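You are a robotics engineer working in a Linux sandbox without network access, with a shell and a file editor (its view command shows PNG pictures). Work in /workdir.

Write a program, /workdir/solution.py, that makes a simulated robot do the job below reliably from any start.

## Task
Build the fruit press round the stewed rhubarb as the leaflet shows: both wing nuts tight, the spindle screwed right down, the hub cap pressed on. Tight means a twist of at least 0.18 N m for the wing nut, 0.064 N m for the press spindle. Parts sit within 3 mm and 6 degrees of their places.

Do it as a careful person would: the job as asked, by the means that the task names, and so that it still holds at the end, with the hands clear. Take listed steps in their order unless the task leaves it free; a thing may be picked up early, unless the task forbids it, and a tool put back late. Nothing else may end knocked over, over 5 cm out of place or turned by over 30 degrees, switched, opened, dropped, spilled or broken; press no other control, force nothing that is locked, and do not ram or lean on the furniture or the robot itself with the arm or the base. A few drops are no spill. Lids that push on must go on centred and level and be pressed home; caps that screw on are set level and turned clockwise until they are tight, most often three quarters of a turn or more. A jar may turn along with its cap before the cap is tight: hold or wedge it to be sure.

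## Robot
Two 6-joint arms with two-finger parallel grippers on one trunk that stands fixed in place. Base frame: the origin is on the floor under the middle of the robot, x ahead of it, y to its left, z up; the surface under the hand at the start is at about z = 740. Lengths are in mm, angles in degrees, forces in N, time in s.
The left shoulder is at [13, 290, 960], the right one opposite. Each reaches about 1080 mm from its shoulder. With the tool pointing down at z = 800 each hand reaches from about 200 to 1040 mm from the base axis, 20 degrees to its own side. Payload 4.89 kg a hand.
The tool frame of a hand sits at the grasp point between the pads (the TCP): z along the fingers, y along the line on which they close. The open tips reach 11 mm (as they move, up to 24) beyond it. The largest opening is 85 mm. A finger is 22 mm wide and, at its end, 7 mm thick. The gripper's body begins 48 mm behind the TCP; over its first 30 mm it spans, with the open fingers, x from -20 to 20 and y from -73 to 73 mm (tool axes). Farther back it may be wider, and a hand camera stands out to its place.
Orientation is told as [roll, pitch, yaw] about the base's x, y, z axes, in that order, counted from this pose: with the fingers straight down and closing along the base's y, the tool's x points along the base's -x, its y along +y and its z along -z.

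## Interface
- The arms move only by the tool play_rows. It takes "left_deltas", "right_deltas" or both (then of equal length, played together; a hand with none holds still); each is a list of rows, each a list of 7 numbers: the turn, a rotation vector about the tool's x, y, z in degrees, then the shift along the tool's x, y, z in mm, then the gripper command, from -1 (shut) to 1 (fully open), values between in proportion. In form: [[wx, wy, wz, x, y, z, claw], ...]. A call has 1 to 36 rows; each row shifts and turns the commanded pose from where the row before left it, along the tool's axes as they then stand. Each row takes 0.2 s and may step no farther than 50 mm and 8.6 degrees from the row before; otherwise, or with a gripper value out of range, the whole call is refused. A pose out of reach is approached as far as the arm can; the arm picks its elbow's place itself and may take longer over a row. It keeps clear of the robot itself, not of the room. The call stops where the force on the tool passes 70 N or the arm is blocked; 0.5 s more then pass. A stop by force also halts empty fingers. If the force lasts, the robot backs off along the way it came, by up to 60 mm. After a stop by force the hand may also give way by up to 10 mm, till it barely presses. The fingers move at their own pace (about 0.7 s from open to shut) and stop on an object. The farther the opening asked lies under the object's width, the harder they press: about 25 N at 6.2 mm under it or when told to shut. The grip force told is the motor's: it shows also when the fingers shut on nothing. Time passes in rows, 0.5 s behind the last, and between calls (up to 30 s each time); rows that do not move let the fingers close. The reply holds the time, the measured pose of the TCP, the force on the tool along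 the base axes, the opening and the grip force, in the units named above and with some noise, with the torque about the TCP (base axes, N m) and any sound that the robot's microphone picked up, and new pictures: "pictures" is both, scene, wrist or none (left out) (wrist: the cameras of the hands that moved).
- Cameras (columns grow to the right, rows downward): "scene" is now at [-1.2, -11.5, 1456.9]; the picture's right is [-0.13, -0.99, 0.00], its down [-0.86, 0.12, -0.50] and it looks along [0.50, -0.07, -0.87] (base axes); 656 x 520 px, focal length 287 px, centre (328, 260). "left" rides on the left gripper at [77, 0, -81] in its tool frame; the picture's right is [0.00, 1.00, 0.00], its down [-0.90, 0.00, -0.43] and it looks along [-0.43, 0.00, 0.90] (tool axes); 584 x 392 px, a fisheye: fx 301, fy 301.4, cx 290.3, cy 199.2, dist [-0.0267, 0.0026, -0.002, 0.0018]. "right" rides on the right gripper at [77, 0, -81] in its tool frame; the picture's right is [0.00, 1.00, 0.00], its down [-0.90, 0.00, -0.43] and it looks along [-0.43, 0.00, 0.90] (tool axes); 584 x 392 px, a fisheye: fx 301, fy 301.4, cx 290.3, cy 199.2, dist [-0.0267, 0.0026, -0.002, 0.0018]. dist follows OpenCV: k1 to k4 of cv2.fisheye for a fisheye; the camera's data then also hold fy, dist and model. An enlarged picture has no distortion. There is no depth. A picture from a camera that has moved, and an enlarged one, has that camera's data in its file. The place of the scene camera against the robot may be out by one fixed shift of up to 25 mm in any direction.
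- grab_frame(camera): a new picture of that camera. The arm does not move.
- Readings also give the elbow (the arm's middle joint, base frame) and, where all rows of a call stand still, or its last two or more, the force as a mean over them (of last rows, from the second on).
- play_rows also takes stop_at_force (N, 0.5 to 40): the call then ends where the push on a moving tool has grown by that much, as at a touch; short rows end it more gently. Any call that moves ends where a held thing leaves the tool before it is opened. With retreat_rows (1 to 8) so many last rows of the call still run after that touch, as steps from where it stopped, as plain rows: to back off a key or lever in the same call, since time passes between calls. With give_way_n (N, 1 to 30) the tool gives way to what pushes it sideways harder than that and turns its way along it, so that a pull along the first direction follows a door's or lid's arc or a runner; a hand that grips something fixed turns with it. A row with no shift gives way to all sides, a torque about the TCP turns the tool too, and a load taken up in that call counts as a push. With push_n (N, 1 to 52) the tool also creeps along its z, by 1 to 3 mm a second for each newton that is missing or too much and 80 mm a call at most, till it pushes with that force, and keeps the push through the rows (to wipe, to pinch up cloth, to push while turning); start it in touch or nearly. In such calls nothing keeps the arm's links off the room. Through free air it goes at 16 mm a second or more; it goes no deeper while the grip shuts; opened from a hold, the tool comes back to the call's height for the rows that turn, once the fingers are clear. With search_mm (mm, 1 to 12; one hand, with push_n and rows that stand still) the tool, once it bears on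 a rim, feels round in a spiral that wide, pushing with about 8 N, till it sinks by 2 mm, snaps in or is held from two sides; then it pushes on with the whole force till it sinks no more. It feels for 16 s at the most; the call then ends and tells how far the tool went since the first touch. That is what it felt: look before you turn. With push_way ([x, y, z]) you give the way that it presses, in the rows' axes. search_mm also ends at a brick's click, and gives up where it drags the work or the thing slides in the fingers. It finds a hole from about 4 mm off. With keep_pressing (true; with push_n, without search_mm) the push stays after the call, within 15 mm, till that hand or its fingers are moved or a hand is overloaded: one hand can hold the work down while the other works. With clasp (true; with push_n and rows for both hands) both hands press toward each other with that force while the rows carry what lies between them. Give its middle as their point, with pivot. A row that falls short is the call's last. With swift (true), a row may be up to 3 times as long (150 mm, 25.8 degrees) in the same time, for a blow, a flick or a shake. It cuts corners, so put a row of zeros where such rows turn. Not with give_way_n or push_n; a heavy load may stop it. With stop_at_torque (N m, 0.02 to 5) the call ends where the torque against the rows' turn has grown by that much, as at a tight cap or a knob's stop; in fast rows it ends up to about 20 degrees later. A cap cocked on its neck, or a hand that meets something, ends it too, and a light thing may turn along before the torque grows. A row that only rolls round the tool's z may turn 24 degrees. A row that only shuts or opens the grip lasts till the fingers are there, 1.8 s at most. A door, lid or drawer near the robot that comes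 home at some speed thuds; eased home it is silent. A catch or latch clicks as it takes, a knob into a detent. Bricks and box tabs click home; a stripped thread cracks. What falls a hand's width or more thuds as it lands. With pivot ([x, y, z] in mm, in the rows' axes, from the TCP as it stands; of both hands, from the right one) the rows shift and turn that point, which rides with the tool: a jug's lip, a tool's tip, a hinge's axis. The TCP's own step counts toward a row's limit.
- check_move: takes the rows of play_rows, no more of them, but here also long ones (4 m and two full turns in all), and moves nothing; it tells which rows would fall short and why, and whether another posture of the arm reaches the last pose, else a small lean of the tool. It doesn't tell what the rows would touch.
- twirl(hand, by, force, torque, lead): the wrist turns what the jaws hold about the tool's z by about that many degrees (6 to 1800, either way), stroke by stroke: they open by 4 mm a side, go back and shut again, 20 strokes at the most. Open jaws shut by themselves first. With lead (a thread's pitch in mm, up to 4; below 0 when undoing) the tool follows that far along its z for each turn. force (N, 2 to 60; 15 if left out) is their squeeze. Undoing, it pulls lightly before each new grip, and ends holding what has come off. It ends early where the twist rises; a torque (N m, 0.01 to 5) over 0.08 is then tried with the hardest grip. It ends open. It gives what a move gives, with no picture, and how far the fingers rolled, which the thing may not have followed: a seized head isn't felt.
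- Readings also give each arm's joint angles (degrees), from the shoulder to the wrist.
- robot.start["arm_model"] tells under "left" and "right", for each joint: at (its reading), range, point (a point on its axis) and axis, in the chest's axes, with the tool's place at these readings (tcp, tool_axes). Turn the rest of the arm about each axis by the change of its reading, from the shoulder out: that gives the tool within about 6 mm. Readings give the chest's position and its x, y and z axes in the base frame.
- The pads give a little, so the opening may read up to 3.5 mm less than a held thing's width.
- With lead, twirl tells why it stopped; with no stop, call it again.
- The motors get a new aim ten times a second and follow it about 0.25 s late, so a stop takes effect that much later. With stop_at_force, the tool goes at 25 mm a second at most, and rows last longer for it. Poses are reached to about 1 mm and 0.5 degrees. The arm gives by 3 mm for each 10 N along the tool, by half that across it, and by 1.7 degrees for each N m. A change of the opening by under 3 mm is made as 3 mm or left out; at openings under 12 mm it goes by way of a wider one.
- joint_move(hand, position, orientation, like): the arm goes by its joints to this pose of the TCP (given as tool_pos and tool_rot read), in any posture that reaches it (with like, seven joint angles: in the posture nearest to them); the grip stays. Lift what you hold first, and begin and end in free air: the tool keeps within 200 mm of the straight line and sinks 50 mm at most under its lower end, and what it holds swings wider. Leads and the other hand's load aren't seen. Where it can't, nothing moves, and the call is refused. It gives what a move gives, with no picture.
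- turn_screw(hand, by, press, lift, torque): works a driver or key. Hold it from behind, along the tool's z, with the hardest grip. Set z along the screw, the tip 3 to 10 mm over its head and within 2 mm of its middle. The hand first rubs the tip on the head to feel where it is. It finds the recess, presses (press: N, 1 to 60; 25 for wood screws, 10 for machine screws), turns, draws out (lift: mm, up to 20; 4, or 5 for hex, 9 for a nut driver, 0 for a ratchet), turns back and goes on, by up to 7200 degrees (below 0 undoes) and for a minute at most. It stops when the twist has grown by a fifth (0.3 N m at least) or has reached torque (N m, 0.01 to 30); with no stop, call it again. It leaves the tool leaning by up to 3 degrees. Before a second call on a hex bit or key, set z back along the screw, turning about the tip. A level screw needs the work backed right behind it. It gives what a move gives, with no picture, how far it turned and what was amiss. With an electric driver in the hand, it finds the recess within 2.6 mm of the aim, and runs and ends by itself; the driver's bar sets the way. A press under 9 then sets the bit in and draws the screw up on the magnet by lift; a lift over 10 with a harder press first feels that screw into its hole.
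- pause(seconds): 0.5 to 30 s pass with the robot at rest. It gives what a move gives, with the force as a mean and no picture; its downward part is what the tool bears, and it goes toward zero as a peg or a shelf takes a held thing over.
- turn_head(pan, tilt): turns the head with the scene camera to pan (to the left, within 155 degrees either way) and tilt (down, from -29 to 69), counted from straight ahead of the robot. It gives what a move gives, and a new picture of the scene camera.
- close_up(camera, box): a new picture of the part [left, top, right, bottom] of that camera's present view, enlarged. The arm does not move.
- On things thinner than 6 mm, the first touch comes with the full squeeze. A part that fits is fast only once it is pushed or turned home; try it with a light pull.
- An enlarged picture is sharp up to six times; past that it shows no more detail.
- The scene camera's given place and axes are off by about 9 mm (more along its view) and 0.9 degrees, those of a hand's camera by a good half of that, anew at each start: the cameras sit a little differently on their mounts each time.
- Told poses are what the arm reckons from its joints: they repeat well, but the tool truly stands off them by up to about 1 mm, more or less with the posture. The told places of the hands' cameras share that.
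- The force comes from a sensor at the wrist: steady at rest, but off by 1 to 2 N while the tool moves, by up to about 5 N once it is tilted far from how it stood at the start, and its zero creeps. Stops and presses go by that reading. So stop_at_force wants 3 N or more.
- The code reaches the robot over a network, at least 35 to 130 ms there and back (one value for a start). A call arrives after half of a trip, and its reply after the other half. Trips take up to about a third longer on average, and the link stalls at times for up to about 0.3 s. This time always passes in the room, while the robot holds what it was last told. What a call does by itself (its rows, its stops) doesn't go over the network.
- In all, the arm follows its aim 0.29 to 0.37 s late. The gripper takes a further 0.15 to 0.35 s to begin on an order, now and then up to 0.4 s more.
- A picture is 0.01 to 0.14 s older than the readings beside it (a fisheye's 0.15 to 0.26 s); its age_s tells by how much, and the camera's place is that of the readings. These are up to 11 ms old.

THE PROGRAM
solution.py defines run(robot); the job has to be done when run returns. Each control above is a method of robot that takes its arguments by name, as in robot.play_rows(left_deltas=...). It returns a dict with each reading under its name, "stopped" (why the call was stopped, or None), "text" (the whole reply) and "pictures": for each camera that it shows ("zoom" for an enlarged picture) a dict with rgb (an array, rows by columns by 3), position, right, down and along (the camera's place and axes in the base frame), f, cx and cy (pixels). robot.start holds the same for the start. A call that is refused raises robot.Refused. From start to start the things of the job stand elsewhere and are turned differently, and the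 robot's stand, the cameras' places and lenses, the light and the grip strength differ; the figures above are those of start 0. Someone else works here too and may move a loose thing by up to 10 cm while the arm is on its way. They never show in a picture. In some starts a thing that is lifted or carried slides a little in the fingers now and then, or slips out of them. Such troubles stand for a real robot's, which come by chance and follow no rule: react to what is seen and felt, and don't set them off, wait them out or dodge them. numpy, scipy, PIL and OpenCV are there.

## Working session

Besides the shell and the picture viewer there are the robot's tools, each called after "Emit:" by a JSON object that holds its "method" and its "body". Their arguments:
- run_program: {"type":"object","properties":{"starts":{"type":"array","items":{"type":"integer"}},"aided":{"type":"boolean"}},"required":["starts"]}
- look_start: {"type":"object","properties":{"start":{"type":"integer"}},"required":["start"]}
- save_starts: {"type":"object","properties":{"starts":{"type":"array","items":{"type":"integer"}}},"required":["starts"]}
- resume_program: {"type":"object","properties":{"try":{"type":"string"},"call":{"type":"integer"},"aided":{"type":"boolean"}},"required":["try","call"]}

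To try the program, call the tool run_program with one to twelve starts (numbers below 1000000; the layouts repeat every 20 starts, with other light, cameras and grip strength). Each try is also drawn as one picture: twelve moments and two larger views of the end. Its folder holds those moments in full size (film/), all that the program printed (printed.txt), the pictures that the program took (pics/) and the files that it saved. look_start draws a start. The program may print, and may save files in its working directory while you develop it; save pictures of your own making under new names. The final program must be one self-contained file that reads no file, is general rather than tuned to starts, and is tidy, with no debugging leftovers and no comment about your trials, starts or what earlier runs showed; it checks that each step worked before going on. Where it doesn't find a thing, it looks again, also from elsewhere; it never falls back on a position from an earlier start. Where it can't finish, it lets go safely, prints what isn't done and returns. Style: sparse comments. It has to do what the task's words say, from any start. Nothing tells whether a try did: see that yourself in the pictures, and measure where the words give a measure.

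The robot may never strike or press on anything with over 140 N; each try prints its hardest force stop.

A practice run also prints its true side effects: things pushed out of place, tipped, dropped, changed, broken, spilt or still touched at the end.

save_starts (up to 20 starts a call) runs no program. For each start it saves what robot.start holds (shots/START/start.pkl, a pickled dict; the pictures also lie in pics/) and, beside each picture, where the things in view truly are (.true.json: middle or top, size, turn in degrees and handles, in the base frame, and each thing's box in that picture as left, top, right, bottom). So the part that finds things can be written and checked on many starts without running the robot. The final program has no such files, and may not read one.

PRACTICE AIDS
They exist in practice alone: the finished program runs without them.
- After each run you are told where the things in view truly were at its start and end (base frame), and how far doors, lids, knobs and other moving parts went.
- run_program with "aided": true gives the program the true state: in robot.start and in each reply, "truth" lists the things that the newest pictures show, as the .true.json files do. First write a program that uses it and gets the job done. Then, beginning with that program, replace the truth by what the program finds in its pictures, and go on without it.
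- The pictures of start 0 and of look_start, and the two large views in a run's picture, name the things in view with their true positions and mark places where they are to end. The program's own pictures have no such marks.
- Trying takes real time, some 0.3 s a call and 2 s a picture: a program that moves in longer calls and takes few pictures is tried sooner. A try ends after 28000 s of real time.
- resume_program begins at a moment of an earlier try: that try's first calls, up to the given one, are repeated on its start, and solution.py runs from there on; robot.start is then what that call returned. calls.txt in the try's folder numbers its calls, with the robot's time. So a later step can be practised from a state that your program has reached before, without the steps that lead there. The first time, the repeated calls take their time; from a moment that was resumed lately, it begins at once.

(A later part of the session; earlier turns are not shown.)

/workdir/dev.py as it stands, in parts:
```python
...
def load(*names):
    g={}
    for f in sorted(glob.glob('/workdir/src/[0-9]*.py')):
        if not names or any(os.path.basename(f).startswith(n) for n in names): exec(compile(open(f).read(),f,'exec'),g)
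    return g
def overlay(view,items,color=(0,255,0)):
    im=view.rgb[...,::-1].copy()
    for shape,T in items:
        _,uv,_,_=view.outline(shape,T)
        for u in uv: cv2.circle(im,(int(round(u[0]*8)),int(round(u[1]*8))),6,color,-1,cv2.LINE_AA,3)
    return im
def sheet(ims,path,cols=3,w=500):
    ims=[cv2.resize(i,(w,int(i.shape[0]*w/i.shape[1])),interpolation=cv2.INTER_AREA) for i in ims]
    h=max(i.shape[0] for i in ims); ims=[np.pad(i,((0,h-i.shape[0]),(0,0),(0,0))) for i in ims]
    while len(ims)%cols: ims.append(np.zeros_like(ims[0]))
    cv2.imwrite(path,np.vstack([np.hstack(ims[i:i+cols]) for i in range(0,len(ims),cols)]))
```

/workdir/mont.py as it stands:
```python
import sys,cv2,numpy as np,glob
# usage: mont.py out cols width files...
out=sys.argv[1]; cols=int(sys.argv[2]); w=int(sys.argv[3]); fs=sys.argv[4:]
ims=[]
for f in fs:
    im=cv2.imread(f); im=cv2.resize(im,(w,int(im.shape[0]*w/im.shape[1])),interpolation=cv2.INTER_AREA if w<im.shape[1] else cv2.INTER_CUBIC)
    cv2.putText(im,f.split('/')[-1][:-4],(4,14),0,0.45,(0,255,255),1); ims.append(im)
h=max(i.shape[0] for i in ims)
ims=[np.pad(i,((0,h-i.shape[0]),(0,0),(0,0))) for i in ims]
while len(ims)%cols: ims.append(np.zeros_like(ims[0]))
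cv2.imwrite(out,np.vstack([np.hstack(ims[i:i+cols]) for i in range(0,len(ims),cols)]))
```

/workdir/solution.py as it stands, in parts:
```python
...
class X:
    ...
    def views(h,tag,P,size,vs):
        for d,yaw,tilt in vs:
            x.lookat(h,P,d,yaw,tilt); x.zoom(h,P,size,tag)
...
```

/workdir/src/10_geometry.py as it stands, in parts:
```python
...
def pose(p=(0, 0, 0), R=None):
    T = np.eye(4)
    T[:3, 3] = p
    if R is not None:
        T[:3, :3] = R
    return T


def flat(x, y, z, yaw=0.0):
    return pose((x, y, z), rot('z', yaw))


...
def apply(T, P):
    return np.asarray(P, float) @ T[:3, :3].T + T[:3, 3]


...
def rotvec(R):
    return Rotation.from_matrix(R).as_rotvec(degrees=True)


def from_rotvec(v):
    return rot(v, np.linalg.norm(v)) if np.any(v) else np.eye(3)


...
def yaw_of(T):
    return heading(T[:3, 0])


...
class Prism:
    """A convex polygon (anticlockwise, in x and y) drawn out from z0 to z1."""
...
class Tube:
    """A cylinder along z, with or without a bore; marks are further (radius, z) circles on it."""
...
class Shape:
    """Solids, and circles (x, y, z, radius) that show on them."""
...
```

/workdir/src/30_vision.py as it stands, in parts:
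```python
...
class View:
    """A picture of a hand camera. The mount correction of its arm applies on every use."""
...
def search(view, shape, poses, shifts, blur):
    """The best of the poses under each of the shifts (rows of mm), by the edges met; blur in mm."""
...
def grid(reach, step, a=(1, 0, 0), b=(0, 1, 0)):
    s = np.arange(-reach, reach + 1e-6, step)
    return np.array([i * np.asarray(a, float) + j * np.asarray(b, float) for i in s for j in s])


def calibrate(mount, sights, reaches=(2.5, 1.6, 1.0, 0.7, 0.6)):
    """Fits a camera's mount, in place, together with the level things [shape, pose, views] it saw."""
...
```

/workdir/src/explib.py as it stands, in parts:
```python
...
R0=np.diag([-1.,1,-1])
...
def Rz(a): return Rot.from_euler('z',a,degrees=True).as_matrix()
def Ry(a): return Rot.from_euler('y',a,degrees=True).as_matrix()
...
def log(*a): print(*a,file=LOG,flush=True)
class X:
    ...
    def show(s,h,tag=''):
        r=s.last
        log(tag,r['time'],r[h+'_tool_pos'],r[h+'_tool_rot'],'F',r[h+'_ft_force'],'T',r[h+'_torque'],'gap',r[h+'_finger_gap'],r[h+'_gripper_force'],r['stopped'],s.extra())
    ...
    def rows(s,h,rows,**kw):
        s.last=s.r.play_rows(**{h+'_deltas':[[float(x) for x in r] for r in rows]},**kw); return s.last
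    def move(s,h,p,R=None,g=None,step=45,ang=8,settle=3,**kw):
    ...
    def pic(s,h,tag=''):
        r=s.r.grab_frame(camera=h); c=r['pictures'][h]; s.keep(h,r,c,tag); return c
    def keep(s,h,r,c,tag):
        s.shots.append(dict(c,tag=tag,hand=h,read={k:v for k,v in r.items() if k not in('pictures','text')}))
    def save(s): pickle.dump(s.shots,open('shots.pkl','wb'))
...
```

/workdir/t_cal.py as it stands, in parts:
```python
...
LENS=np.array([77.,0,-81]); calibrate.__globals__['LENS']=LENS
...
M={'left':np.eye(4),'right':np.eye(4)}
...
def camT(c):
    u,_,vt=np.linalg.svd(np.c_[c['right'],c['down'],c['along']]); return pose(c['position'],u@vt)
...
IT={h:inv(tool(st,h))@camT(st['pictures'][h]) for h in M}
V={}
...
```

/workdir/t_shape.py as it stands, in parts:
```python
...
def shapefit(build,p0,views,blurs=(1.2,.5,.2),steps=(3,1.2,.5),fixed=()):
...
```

View /workdir/pics/a.png

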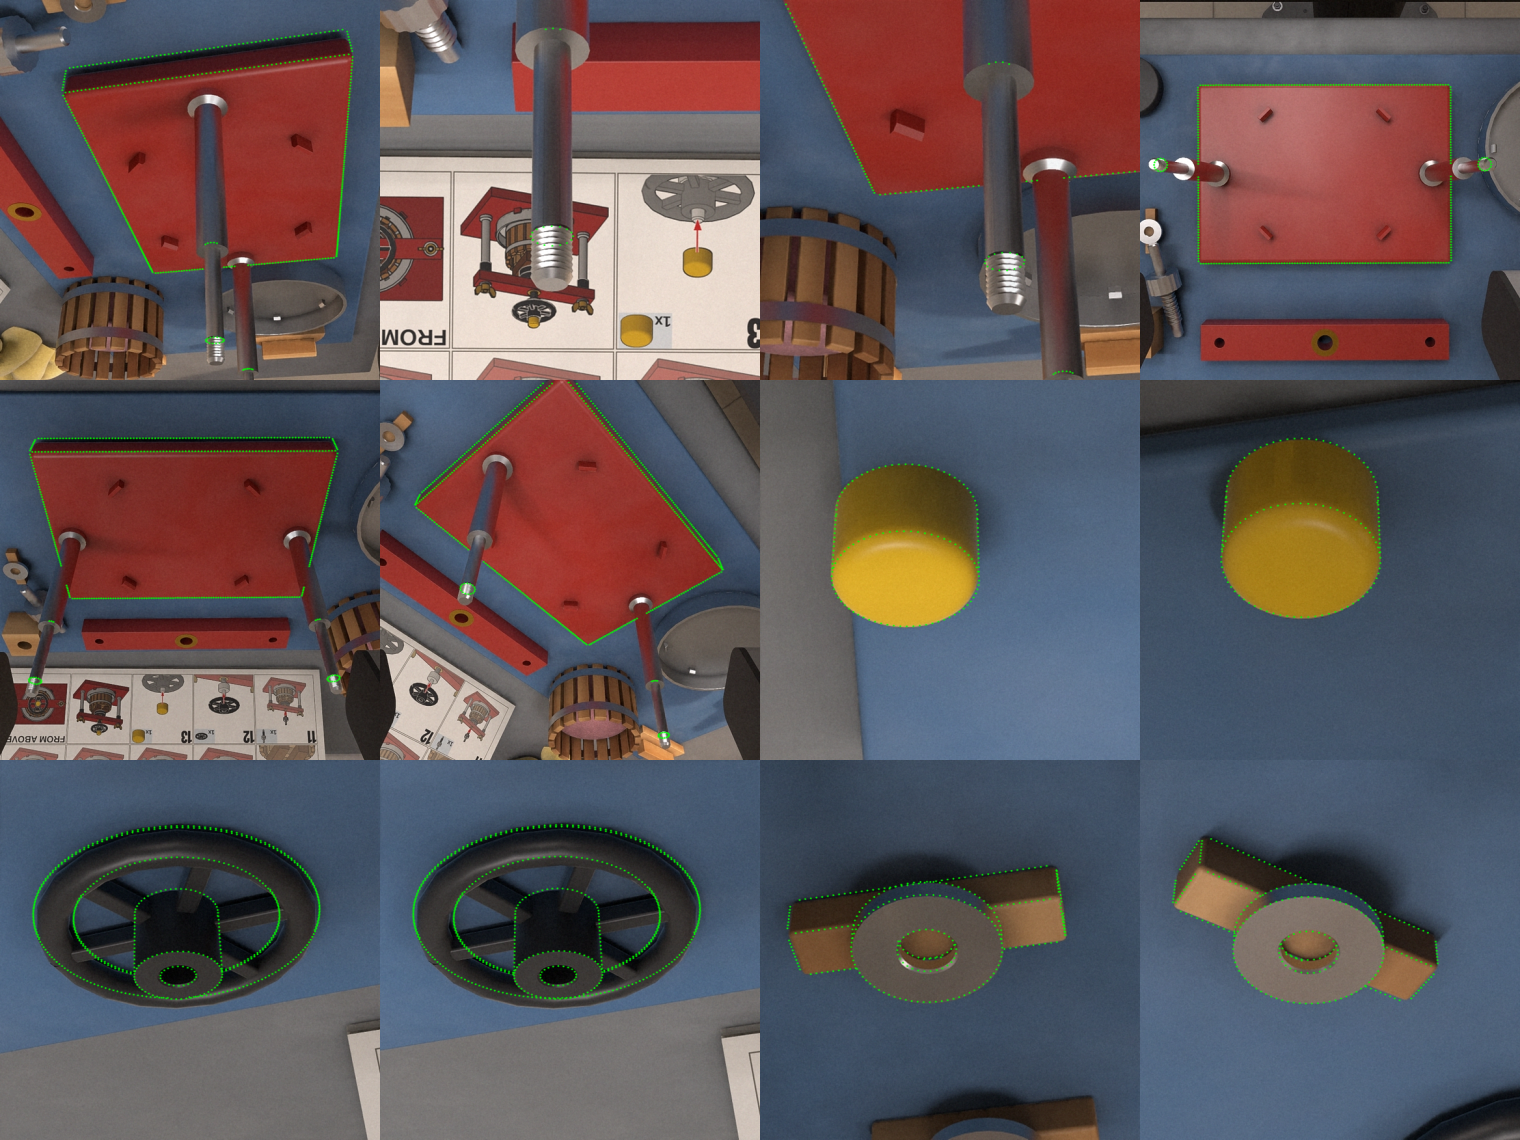

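```bash
cd /workdir; cat > t_shape2.py <<'EOF'
from t_shape import *
ims=[]
def run(build,p0,views,show=2,**kw):
    p=shapefit(build,p0,views,**kw); ims.extend(overlay(v,[build(**p)]) for v in views[:show]); return p
def base(x,y,d,rf,hf,rp,hs,rs,ht,rt):
    so=[box((-120,120),(-85,85),0,22,drawn=False)]
    for s in(-1,1): so+=[Tube(rf,22,22.3,xy=(s*d,0)),Tube(rp,hf,hs,xy=(s*d,0)),Tube(rs,hs,ht-1.2,xy=(s*d,0)),Tube(rt,ht-.3,ht,xy=(s*d,0))]
    return Shape(so,spacing=1),flat(x,y,749,90)
run(base,dict(x=340,y=-60,d=100,rf=12.5,hf=25,rp=8,hs=123,rs=4,ht=180,rt=2.8),V['stud']+V['post']+V['base'],show=4,blurs=(.5,.2),steps=(1.2,.5))
def lugs(r,a,w,t,h,lean):
    so=[box((-120,120),(-85,85),0,22,drawn=False)]
    for k in range(4): so.append(box((-t,t),(-w,w),0,h,pose(R=rot('z',a+90*k))@pose((r,0,22),rot('y',lean))))
    return Shape(so,spacing=1),flat(340,-60,749,90)
run(lugs,dict(r=77,a=45,w=6,t=1.5,h=9,lean=20),V['stud'][:1]+V['stud'][2:]+V['post']+V['base'],show=0,steps=(2,1,.5))
def board(x,y,R,e,t,L,y0,y1,h):
    a=np.linspace(np.arcsin(e/R),np.pi-np.arcsin(e/R),13)
    return Shape([Prism(np.c_[R*np.cos(a),R*np.sin(a)],0,t),box((-L,L),(y0,y1),t,h)]),flat(x,y,749,0)
def pan(x,y,R,b,h,fl): return Shape([Tube(R,0,h,b,marks=[(b,fl)]),Tube(b,0,fl,drawn=False)],spacing=3),flat(x,y,749)
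def basket(x,y,yaw,r0,r1,w,h,lv):
    so=[box((r0,r1),(-w,w),0,h,flat(0,0,0,18*k)) for k in range(20)]+[Tube(r0,0,lv,drawn=False)]
    return Shape(so,[(0,0,lv,r0)],spacing=4),flat(x,y,749,yaw)
pb=dict(x=305,y=275,R=46,e=1,t=12,L=33,y0=12,y1=26,h=31); pp=dict(x=315,y=165,R=74,b=71,h=24,fl=3); pk=dict(x=491,y=153,yaw=-136,r0=47,r1=54,w=6,h=75,lv=50)
si=[[*board(**pb),V['board']],[*pan(**pp),V['pan']],[*basket(**pk),V['basket']]]
calibrate(M['left'],si[:2],(8,8,6,6,4,4,3,2.5,1.6,1,.7,.6)); print(apply(M['left'],LENS)-LENS,rotvec(M['left'][:3,:3]),[s[1][:3,3] for s in si])
for it in range(2):
    pb=shapefit(board,pb,V['board'],steps=(2,1,.5)); pp=shapefit(pan,pp,V['pan'],steps=(2,1,.5)); pk=shapefit(basket,pk,V['basket'],blurs=(.8,.3),steps=(2,1))
    si=[[*board(**pb),V['board']],[*pan(**pp),V['pan']],[*basket(**pk),V['basket']]]
    calibrate(M['left'],si); print(apply(M['left'],LENS)-LENS,rotvec(M['left'][:3,:3]),[s[1][:3,3] for s in si])
for sh,T,vs in si: ims+=[overlay(v,[(sh,T)]) for v in (vs[0],vs[-1])]
pickle.dump(M,open('M0.pkl','wb'))
sheet(ims[1:],'pics/a.png',3,480)
EOF
time python3 t_shape2.py
```

```text
{'x': 339.93, 'y': -60.12, 'd': 100.12, 'rf': 11.59, 'hf': 25.73, 'rp': 7.86, 'hs': 125.55, 'rs': 3.93, 'ht': 181.47, 'rt': 2.97} 0.581
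{'r': 75.6, 'a': 45.1, 'w': 7.8, 't': -0.15, 'h': 6.45, 'lean': 19.9} 0.525
[-0.78 -4.1  -3.66] [-0.36 -0.43  0.28] [array([304.54, 275.07, 748.88]), array([314.84, 165.86, 749.32]), array([491., 153., 749.])]
{'x': 304.65, 'y': 274.7, 'R': 46.1, 'e': 0.65, 't': 11.7, 'L': 32.7, 'y0': 12.55, 'y1': 26.45, 'h': 31.05} 0.684
{'x': 314.95, 'y': 165.5, 'R': 74.5, 'b': 70.9, 'h': 23.8, 'fl': 3.55} 0.54
{'x': 490.4, 'y': 154.3, 'yaw': -138.9, 'r0': 47.5, 'r1': 54.2, 'w': 8.5, 'h': 75.7, 'lv': 45.5} 0.398
[-1.69 -2.29 -4.27] [ 0.17 -0.25  0.25] [array([304.81, 274.6 , 749.41]), array([314.81, 164.87, 748.96]), array([489.97, 153.42, 748.8 ])]
{'x': 304.85, 'y': 274.55, 'R': 46.1, 'e': 0.65, 't': 12.1, 'L': 32.6, 'y0': 12.7, 'y1': 26.65, 'h': 31.4} 0.682
{'x': 314.85, 'y': 164.8, 'R': 74.55, 'b': 71.0, 'h': 23.45, 'fl': 3.4} 0.568
{'x': 490.4, 'y': 153.2, 'yaw': -139.9, 'r0': 48.5, 'r1': 54.9, 'w': 9.1, 'h': 75.0, 'lv': 43.2} 0.443
[-1.63 -1.85 -4.49] [ 0.25 -0.24  0.29] [array([304.82, 274.59, 749.06]), array([314.82, 164.83, 749.27]), array([490.5 , 152.58, 748.65])]/workdir/src/10_geometry.py:88: RuntimeWarning: divide by zero encountered in scalar divide
  inset = min(0.3, 1.0 / length)
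/workdir/src/10_geometry.py:90: RuntimeWarning: invalid value encountered in divide
  return a + s[:, None] * (b - a), np.tile((b - a) / length, (n, 1))

real	0m45.198s
user	0m45.071s
sys	0m0.605s
```

View /workdir/pics/a.png

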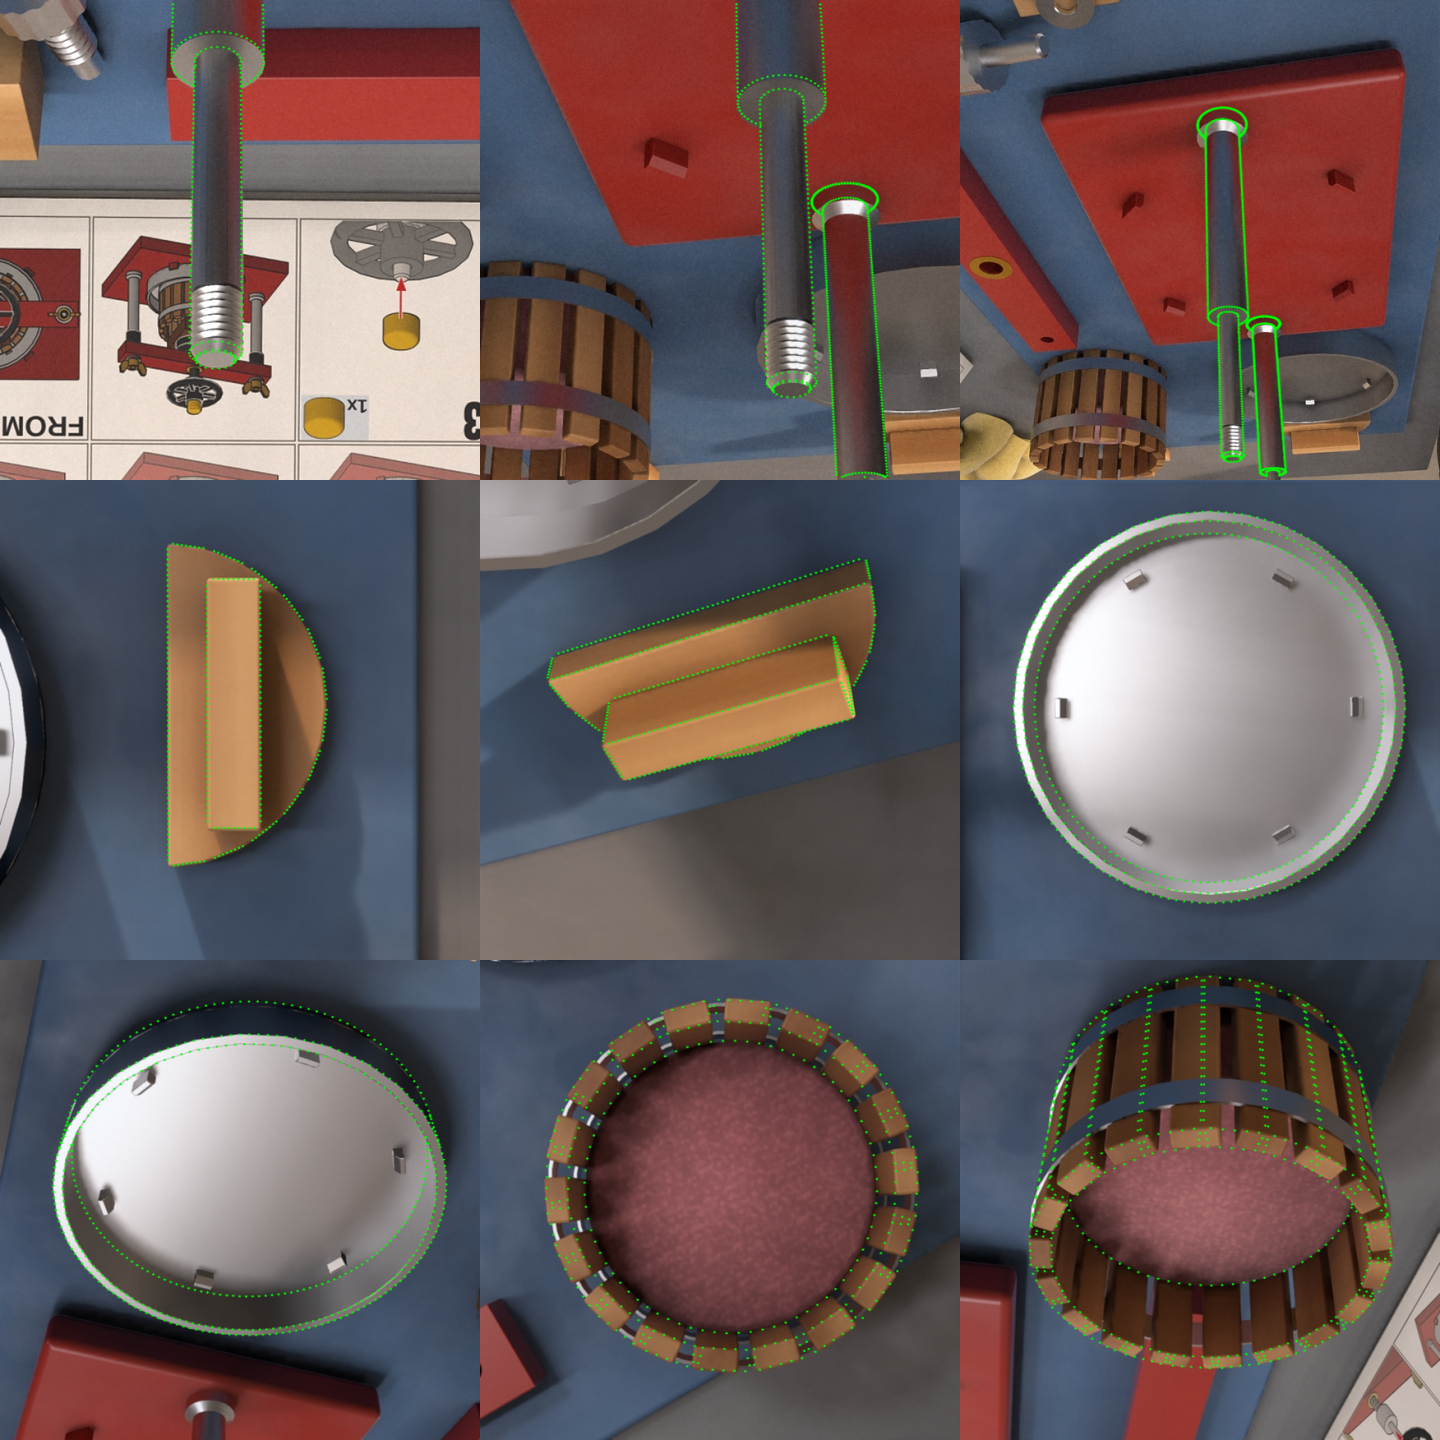

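```bash
cd /workdir; cat > t_shape3.py <<'EOF'
from t_shape import *
import json
M0=pickle.load(open('M0.pkl','rb'))
for h in M: M[h][:]=M0[h]
ims=[]
def run(build,p0,views,show=2,**kw):
    p=shapefit(build,p0,views,**kw); ims.extend(overlay(v,[build(**p)]) for v in views[:show]); return p
def old(n):
    c=json.load(open(f'runs/005_start0/pics/{n:03d}_zoom.json')); c['rgb']=cv2.imread(f'runs/005_start0/pics/{n:03d}_zoom.png')[...,::-1].copy()
    return View(c,camT(c)@inv(IT['right']),M['right'])
def basket(x,y,yaw,r0,r1,w,h,lv):
    so=[box((r0,r1),(-w,w),0,h,flat(0,0,0,20*k)) for k in range(18)]+[Tube(r0,0,lv,drawn=False)]
    return Shape(so,[(0,0,lv,r0)],spacing=4),flat(x,y,749,yaw)
sh,T=basket(490.6,152.8,-136,48,55,6.5,75,44)
f=search(V['basket'][0],sh,[T@flat(0,0,0,a) for a in range(-10,10)],grid(1,1),.5); print([(round(s,2),yaw_of(t).round()) for s,t in f[:4]])
run(basket,dict(x=490.6,y=152.8,yaw=yaw_of(f[0][1]),r0=48,r1=55,w=6.5,h=75,lv=44),V['basket'],blurs=(.5,.3),steps=(1.2,.6))
def nut(x,y,z,yaw,roll,r,h,t,a1,a2,b2,a3,b3,a4,b4,a5,b5,a6,b6,b7,lying=1):
    poly=[(8,a1),(a2,b2),(a3,b3),(a4,b4),(a5,b5),(a6,b6),(8,b7)]
    so=[Tube(r,0,h,4.2,marks=[(4.9,h)])]+[Prism(poly,-t,t,pose(R=rot('z',k)@rot('x',90))) for k in (0,180)]
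    return Shape(so,spacing=.7),flat(x,y,z,yaw)@pose(R=rot('x',90*lying)@rot('z',roll))
p=run(nut,dict(x=353.5,y=-381,z=757.5,yaw=136,roll=17,r=8.5,h=11,t=2,a1=1,a2=15.5,b2=4,a3=20.3,b3=12.5,a4=21,b4=20,a5=17,b5=22,a6=11.5,b6=16.5,b7=11),[old(12)],blurs=(.8,.4,.2),steps=(1,.6,.4),fixed=('z','r','t','roll'))
v=old(12); 
p.update(x=400,y=-425,z=749,yaw=90,roll=0,lying=0)
ims+=[overlay(v,[nut(**p)]) for v in V['nut'][::2]]
def spindle(x,y,z,yaw,tilt,rt,h1,rs,h2,rk,h3,ru,h4):
    return Shape([Tube(rt,0,h1),Tube(rs,h1,h2),Tube(rk,h2,h3),Tube(ru,h3,h4)],spacing=1),flat(x,y,z,yaw)@pose(R=rot('y',tilt))@pose((0,0,-48))
run(spindle,dict(x=452,y=-212,z=763,yaw=-169,tilt=78,rt=4,h1=14,rs=6.7,h2=46,rk=15,h3=63,ru=5,h4=96),[old(6)]+V['stand'],show=4,blurs=(.8,.4,.2),steps=(2,1,.5))
sheet(ims,'pics/a.png',3,480)
EOF
python3 t_shape3.py
cat src/explib.py > solution.py; cat >> solution.py <<'EOF'
def run(robot):
    x=X(robot)
    h='right'
    x.move('left',[450,300,1050])
    x.move(h,[500,-130,1050],R0)
    x.move(h,[530,-100,900],Ry(-35)@R0); x.show(h)
    x.pic(h,'leaf')
    for b in [(100,20,300,220),(250,20,450,220)]:
        r=robot.close_up(camera=h,box=list(b)); x.keep(h,r,r['pictures']['zoom'],'leaf')
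    x.move(h,[500,-130,1050],R0)
    x.move(h,[400,-400,1050],R0); x.show(h)
    log(x.last['right_joint angles'])
    for i in range(3):
        x.move(h,[400,-400,1000],R0); x.show(h,'refine')
    for d in (0.3,0.3,0.3,-0.3,-0.3):
        x.rows(h,[[0,0,0,0,d,0,1]]+[[0]*6+[1]]*2); x.show(h,'small')
    q=x.last['right_joint angles']
    try:
        x.last=robot.joint_move(hand=h,position=[330,-420,1000],orientation=[0,0,0],like=[-30,0,0,125,-55,-90,150]); x.show(h,'flip'); log(x.last['right_joint angles'])
        x.move(h,[240,-470,900],R0); x.show(h,'near'); log(x.last['right_joint angles'])
        x.move(h,[225,-440,830],R0); x.show(h,'near'); log(x.last['right_joint angles'])
        x.move(h,[450,-420,830],R0); x.show(h,'near'); log(x.last['right_joint angles'])
        x.move(h,[330,-420,1000],R0); x.show(h,'near'); log(x.last['right_joint angles'])
        x.last=robot.joint_move(hand=h,position=[400,-400,1000],orientation=[0,0,0],like=q); x.show(h,'back'); log(x.last['right_joint angles'])
    except robot.Refused as e: log('refused',e)
    r=robot.check_move(right_deltas=[[0,0,0,170,0,200,1]]); log(r)
    r=robot.check_move(right_deltas=[[0,0,0,0,0,100,1]]); log(r)
    x.save()
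EOF
```

```text
[(np.float64(0.66), np.float64(-136.0)), (np.float64(0.65), np.float64(-135.0)), (np.float64(0.56), np.float64(-137.0)), (np.float64(0.55), np.float64(-134.0))]
{'x': 490.72, 'y': 152.44, 'yaw': -135.46, 'r0': 48.54, 'r1': 55.24, 'w': 6.74, 'h': 74.58, 'lv': 42.74} 0.632
{'x': 355.98, 'y': -383.34, 'z': 757.5, 'yaw': 133.44, 'roll': 17, 'r': 8.5, 'h': 10.96, 't': 2, 'a1': 0.1, 'a2': 13.94, 'b2': 4.2, 'a3': 18.78, 'b3': 12.22, 'a4': 18.8, 'b4': 19.54, 'a5': 15.84, 'b5': 20.6, 'a6': 11.56, 'b6': 17.6, 'b7': 10.1} 0.399
{'x': 450.5, 'y': -213.15, 'z': 764.15, 'yaw': -169.05, 'tilt': 81.6, 'rt': 3.1, 'h1': 14.7, 'rs': 5.7, 'h2': 48.1, 'rk': 15.05, 'h3': 63.9, 'ru': 3.95, 'h4': 94.45} 0.473
```

View /workdir/pics/a.png

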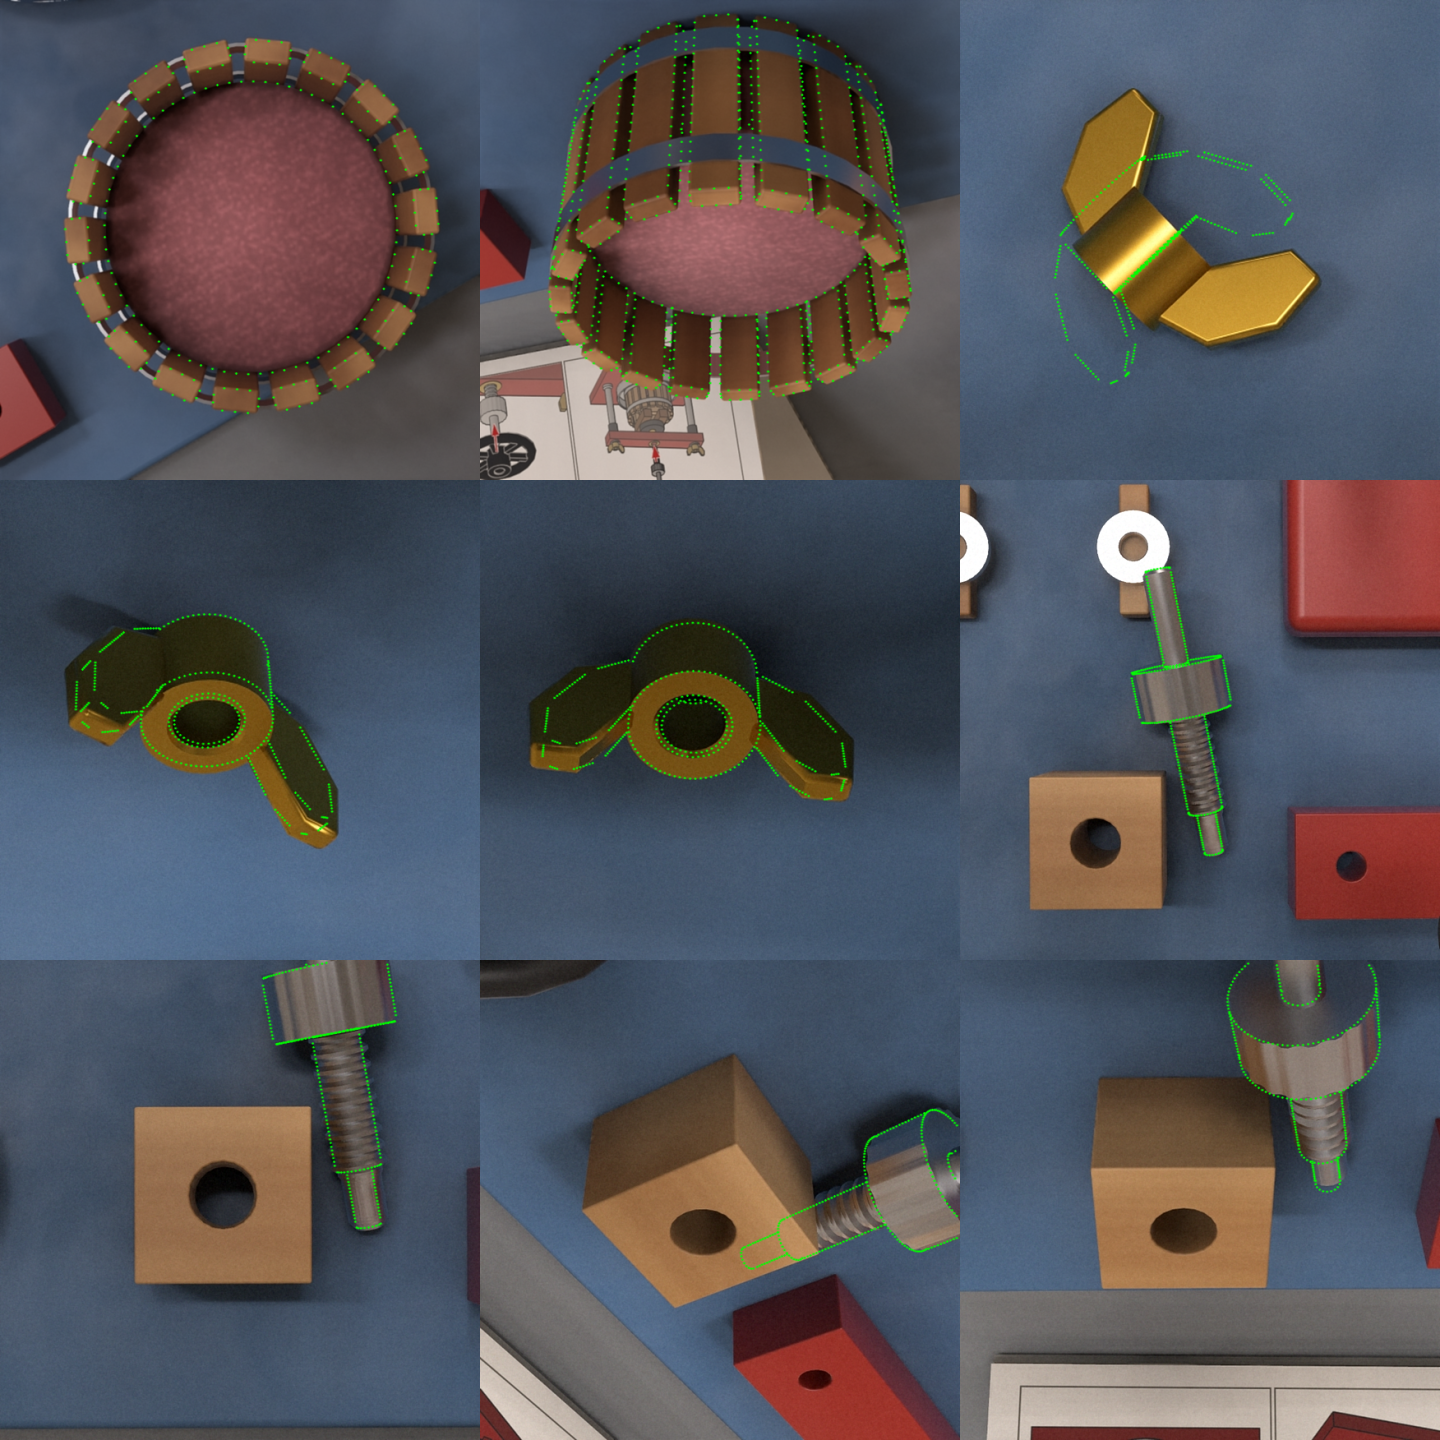

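Emit:
{"method": "run_program", "body": {"starts": [0]}}

```text
start 0: the program ran to its end; ended at 35 s after 24 calls; force stops 0; side effects: none; picture: runs/007_start0/film.png
truly, at the start (base frame, mm): juice pan middle [315.0, 165.0, 761.0], turned -90.0 degrees; press basket middle [491.0, 153.0, 786.0], turned -136.0 degrees; half-round board middle [305.0, 299.0, 764.0], turned 0.0 degrees; pressing block middle [375.0, -501.0, 755.0], turned -51.0 degrees; spacer collar middle [242.0, -468.0, 761.0], turned -32.0 degrees; thick washer middle [395.0, -230.0, 758.0], turned -90.0 degrees; half-round board middle [503.0, 315.0, 764.0], turned -82.0 degrees; pressing block middle [226.0, -369.0, 759.0], turned 177.0 degrees; spacer collar middle [295.0, -430.0, 761.0], turned 123.0 degrees; thick washer middle [395.0, -290.0, 758.0], turned -90.0 degrees; pressure pad middle [254.0, -248.0, 756.0], turned 121.0 degrees; cross beam middle [500.0, -60.0, 759.0], turned -90.0 degrees; hand wheel middle [485.0, -340.0, 759.0], turned -90.0 degrees; wing nut middle [361.0, -373.0, 757.0], turned -136.0 degrees; wing nut middle [400.0, -425.0, 760.0], turned -90.0 degrees; press spindle middle [452.0, -212.0, 763.0], turned 49.0 degrees
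truly, at the end (base frame, mm): juice pan middle [315.0, 165.0, 761.0], turned -90.0 degrees; press basket middle [491.0, 153.0, 786.0], turned -136.0 degrees; half-round board middle [305.0, 299.0, 764.0], turned 0.0 degrees; pressing block middle [375.0, -501.0, 755.0], turned -51.0 degrees; spacer collar middle [242.0, -468.0, 761.0], turned -32.0 degrees; thick washer middle [395.0, -230.0, 758.0], turned -90.0 degrees; half-round board middle [503.0, 315.0, 764.0], turned -82.0 degrees; pressing block middle [226.0, -369.0, 759.0], turned 177.0 degrees; spacer collar middle [295.0, -430.0, 761.0], turned 123.0 degrees; thick washer middle [395.0, -290.0, 758.0], turned -90.0 degrees; pressure pad middle [254.0, -248.0, 756.0], turned 121.0 degrees; cross beam middle [500.0, -60.0, 759.0], turned -90.0 degrees; hand wheel middle [485.0, -340.0, 759.0], turned -90.0 degrees; wing nut middle [361.0, -373.0, 757.0], turned -136.0 degrees; wing nut middle [400.0, -425.0, 760.0], turned -90.0 degrees; press spindle middle [452.0, -212.0, 763.0], turned 49.0 degrees
```

```bash
cd /workdir; d=$(ls -d runs/* | tail -1); echo $d; cut -c1-700 $d/log.txt; ls $d/pics; head -5 $d/calls.txt
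```

```text
runs/007_start0
 8.0 [529.8, -100.1, 900.6] [0.0, -34.9, -0.1] F [1.6, -1.6, 0.1] T [0.21, 0.23, 0.15] gap 85.3 0.1 None []
 13.6 [400.7, -399.2, 1050.3] [0.0, -0.1, 0.0] F [0.2, 0.4, -0.2] T [-0.05, 0.04, 0.0] gap 85.3 0.1 None []
[-19.6, -24.3, 0.0, 122.4, 98.2, 90.0, -19.7]
refine 15.3 [400.1, -400.3, 1000.3] [0.0, -0.1, 0.0] F [-0.2, -0.2, 0.2] T [0.02, -0.03, 0.01] gap 85.3 0.0 None []
refine 16.9 [400.1, -400.4, 1000.4] [0.0, -0.1, 0.0] F [0.2, -0.2, -0.2] T [0.03, 0.03, 0.0] gap 85.3 0.1 None []
refine 18.4 [400.1, -400.4, 999.3] [0.0, 0.4, 0.0] F [-0.3, 0.2, 0.0] T [-0.02, -0.04, 0.01] gap 85.3 0.0 None []
small 19.8 [400.1, -399.3, 999.1] [0.0, 0.4, 0.0] F [0.0, 0.0, -0.1] T [0.0, -0.01, 0.02] gap 85.3 0.0 None []
small 21.1 [400.1, -399.3, 999.1] [0.0, 0.4, 0.0] F [-0.1, 0.1, -0.3] T [-0.02, -0.02, 0.02] gap 85.3 0.1 None []
small 22.4 [400.1, -399.3, 999.1] [0.0, 0.4, 0.0] F [-0.2, 0.1, 0.0] T [-0.02, -0.03, 0.02] gap 85.3 0.1 None []
small 23.9 [400.1, -399.3, 999.1] [0.0, 0.4, 0.0] F [-0.3, 0.1, -0.1] T [-0.02, -0.05, 0.02] gap 85.3 0.1 None []
small 25.2 [400.1, -399.3, 999.1] [0.0, 0.4, 0.0] F [-0.4, 0.0, 0.0] T [-0.01, -0.07, 0.02] gap 85.3 0.1 None []
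flip 26.4 [329.7, -419.5, 1000.3] [0.1, -0.3, 0.0] F [0.4, 0.2, -0.1] T [-0.03, 0.05, -0.01] gap 85.3 0.1 None []
[-29.9, -36.8, 0.0, 135.4, 98.8, 89.8, -29.9]
near 27.9 [258.1, -460.1, 920.8] [-0.1, 0.2, 0.1] F [0.5, 0.0, -0.2] T [0.01, 0.06, 0.01] gap 85.3 0.1 None ["right hand out of reach, approached as far as the arm can: row 4 (row 4: the arm would meet the robot's body; short by 30.0 mm and 0.0 degrees)"]
[-52.5, -52.0, 0.0, 150.6, 98.6, 90.3, -52.7]
near 28.9 [258.3, -460.1, 919.9] [-0.2, 0.3, 0.1] F [0.3, 0.1, -0.3] T [-0.01, 0.03, 0.01] gap 85.3 0.1 None ["right hand out of reach, approached as far as the arm can: row 1 (row 1: the arm would meet the robot's body; short by 32.0 mm and 0.0 degrees)"]
[-52.4, -51.9, 0.0, 150.7, 98.8, 90.3, -52.5]
near 31.2 [450.1, -419.9, 829.9] [0.2, 0.1, 0.1] F [-0.1, 0.1, -0.3] T [0.01, -0.02, 0.0] gap 85.3 0.0 None []
[-20.2, 3.9, 0.0, 138.8, 142.5, 89.8, -20.3]
near 33.6 [329.0, -419.0, 999.9] [-0.2, -0.1, -0.4] F [0.3, -0.2, -0.3] T [0.02, 0.04, -0.01] gap 85.3 0.0 None []
[-29.4, -36.8, 0.0, 135.4, 98.8, 90.2, -29.0]
back 34.9 [400.3, -400.1, 1000.0] [0.0, -0.1, 0.0] F [-0.3, 0.2, -0.1] T [-0.03, -0.06, 0.0] gap 85.3 0.0 None []
[-19.8, -22.6, 0.0, 129.0, 106.5, 90.0, -19.8]
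{'stopped': None, 'text': "right hand would fall short: row 1 (row 1: the arm would meet the robot's body; short by 74.0 mm and 0.0 degrees; no clear posture reaches the last pose from here; it does with the tool turned by [-15.0, 0.0, 0.0] degrees about the base axes)", 'right hand would fall short': "row 1 (row 1: the arm would meet the robot's body; short by 74.0 mm and 0.0 degrees; no clear posture reaches the last pose from here; it does with the tool turned by [-15.0, 0.0, 0.0] degrees about the base axes)", 'pictures': {}}
{'stopped': None, 'text': 'every row is in reach', 'every row is in reach': '', 'pictures': {}}
000_left.json
000_left.png
000_right.json
000_right.png
000_scene.json
000_scene.png
005_right.json
005_right.png
006_zoom.json
006_zoom.png
007_zoom.json
007_zoom.png
1 2.7 s play_rows
2 5.7 s play_rows
3 8.0 s play_rows
4 8.1 s grab_frame
5 8.3 s close_up
```

```bash
cd /workdir
python3 mont.py pics/a.png 3 520 runs/007_start0/pics/00[567]*.png
```

```text
(no output)
```

View /workdir/pics/a.png

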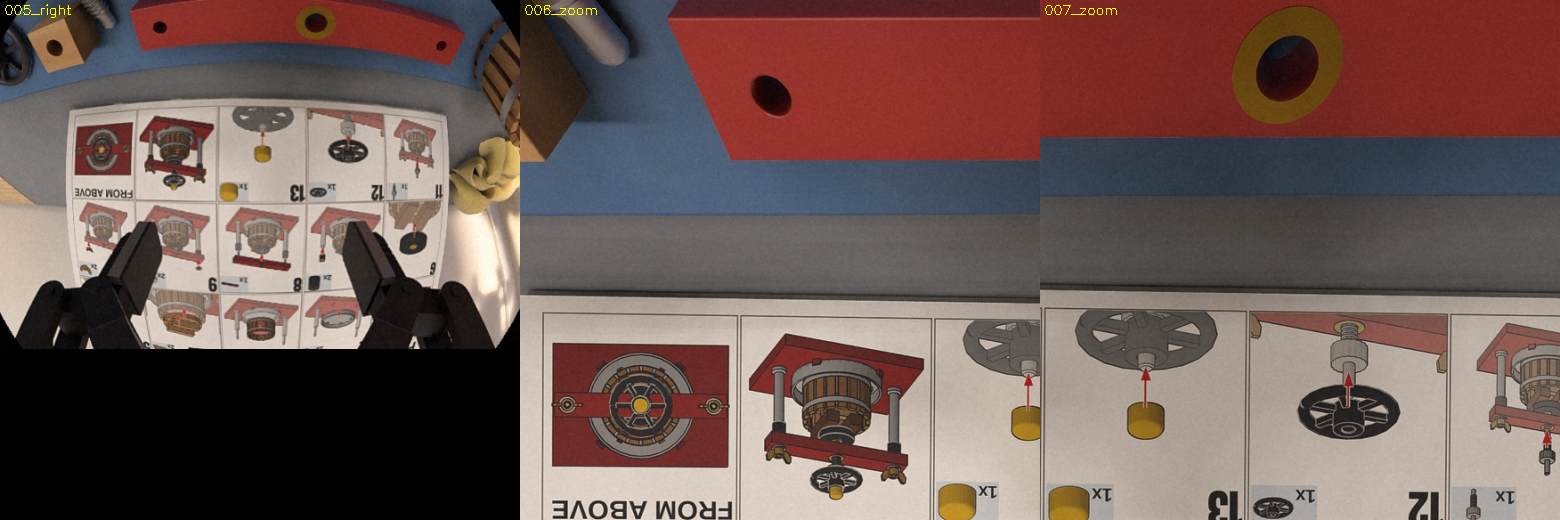

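```bash
cd /workdir; cat src/explib.py > solution.py; cat >> solution.py <<'EOF'
import re
def run(robot):
    x=X(robot)
    h='right'
    x.move('left',[450,300,1050])
    x.move(h,[500,-130,1050],R0)
    x.move(h,[530,-100,900],Ry(-35)@R0); x.show(h)
    def z(cx,cy,w):
        r=robot.close_up(camera=h,box=[cx-w,cy-w,cx+w,cy+w]); x.keep(h,r,r['pictures']['zoom'],'leaf')
    z(116,168,40); z(198,175,52); z(462,268,45)
    x.move(h,[540,-170,980],Ry(-35)@R0); x.pic(h)
    z(245,225,55)
    x.move(h,[540,80,960],Ry(-35)@R0); x.pic(h)
    z(290,185,55)
    x.move(h,[500,-200,1050],R0)
    # precision with tracked command
    x.last=robot.joint_move(hand=h,position=[450,-300,1000],orientation=[0,0,0]); x.show(h)
    rng=np.random.default_rng(0)
    cp,cR=np.array([450,-300,1000.]),R0
    def go(pts,settle=2):
        nonlocal cp,cR
        rows=[]
        for p,R in pts:
            rv=Rot.from_matrix(cR.T@R).as_rotvec(degrees=True)
            n=int(max(1,np.ceil(np.linalg.norm(p-cp)/45),np.ceil(np.linalg.norm(rv)/8)))
            for i in range(n):
                Ri=cR@Rot.from_rotvec(rv*i/n,degrees=True).as_matrix()
                rows.append(list(rv/n)+list(Ri.T@(p-cp)/n)+[1])
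            cp,cR=p,R
        x.rows(h,rows+[[0]*6+[1]]*settle)
        p,R=x.pose(h); return np.round(p-cp,1),np.round(Rot.from_matrix(R@cR.T).as_rotvec(degrees=True),1)
    for last in (0,3,6,12):
        for k in range(4):
            p=np.array([450,-300,1000])+rng.uniform(-70,70,3); R=Rz(rng.uniform(-60,60))@R0
            log('last',last,*go([(p+[0,0,last],R),(p,R)] if last else [(p,R)]))
    for d in (.3,.3,.3,.3,.3,.6,.6,1.2,1.2,2.5,2.5):
        log('step',d,*go([(cp+[d,0,0],cR)]))
    go([(np.array([450,-350,950.]),R0)])
    out=[]
    for k in range(900):
        r=rng.uniform(140,330); a=np.radians(rng.uniform(-50,80))
        p=np.array([60+r*np.cos(a),-420+r*np.sin(a),rng.uniform(755,1000) if k%2 else rng.uniform(755,820)])
        b=rng.uniform(0,360); R=Rz(b)@Ry(rng.uniform(0,50) if k%3 else 0)@Rz(-b+rng.uniform(-150,150)+np.degrees(a)-30)@R0
        p1=p+[200*np.cos(a),200*np.sin(a),0]
        rv=Rot.from_matrix(cR.T@R).as_rotvec(degrees=True)
        rows=[list(rv)+list(cR.T@(p1-cp))+[0],[0,0,0]+list(R.T@(p-p1))+[0]]
        t=robot.check_move(right_deltas=[[float(v) for v in q] for q in rows])['text']
        out.append((p1,p,R,t))
    pickle.dump(out,open('checks.pkl','wb'))
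    x.save()
EOF
```

```text
(no output)
```

Emit:
{"method": "run_program", "body": {"starts": [0]}}

```text
start 0: the program ran to its end; ended at 206 s after 942 calls; force stops 0; side effects: none; picture: runs/008_start0/film.png
truly, at the start (base frame, mm): juice pan middle [315.0, 165.0, 761.0], turned -90.0 degrees; press basket middle [491.0, 153.0, 786.0], turned -136.0 degrees; half-round board middle [305.0, 299.0, 764.0], turned 0.0 degrees; pressing block middle [375.0, -501.0, 755.0], turned -51.0 degrees; spacer collar middle [242.0, -468.0, 761.0], turned -32.0 degrees; thick washer middle [395.0, -230.0, 758.0], turned -90.0 degrees; half-round board middle [503.0, 315.0, 764.0], turned -82.0 degrees; pressing block middle [226.0, -369.0, 759.0], turned 177.0 degrees; spacer collar middle [295.0, -430.0, 761.0], turned 123.0 degrees; thick washer middle [395.0, -290.0, 758.0], turned -90.0 degrees; pressure pad middle [254.0, -248.0, 756.0], turned 121.0 degrees; cross beam middle [500.0, -60.0, 759.0], turned -90.0 degrees; hand wheel middle [485.0, -340.0, 759.0], turned -90.0 degrees; wing nut middle [361.0, -373.0, 757.0], turned -136.0 degrees; wing nut middle [400.0, -425.0, 760.0], turned -90.0 degrees; press spindle middle [452.0, -212.0, 763.0], turned 49.0 degrees
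truly, at the end (base frame, mm): juice pan middle [315.0, 165.0, 761.0], turned -90.0 degrees; press basket middle [491.0, 153.0, 786.0], turned -136.0 degrees; half-round board middle [305.0, 299.0, 764.0], turned 0.0 degrees; pressing block middle [375.0, -501.0, 755.0], turned -51.0 degrees; spacer collar middle [242.0, -468.0, 761.0], turned -32.0 degrees; thick washer middle [395.0, -230.0, 758.0], turned -90.0 degrees; half-round board middle [503.0, 315.0, 764.0], turned -82.0 degrees; pressing block middle [226.0, -369.0, 759.0], turned 177.0 degrees; spacer collar middle [295.0, -430.0, 761.0], turned 123.0 degrees; thick washer middle [395.0, -290.0, 758.0], turned -90.0 degrees; pressure pad middle [254.0, -248.0, 756.0], turned 121.0 degrees; cross beam middle [500.0, -60.0, 759.0], turned -90.0 degrees; hand wheel middle [485.0, -340.0, 759.0], turned -90.0 degrees; wing nut middle [361.0, -373.0, 757.0], turned -136.0 degrees; wing nut middle [400.0, -425.0, 760.0], turned -90.0 degrees; press spindle middle [452.0, -212.0, 763.0], turned 49.0 degrees
```

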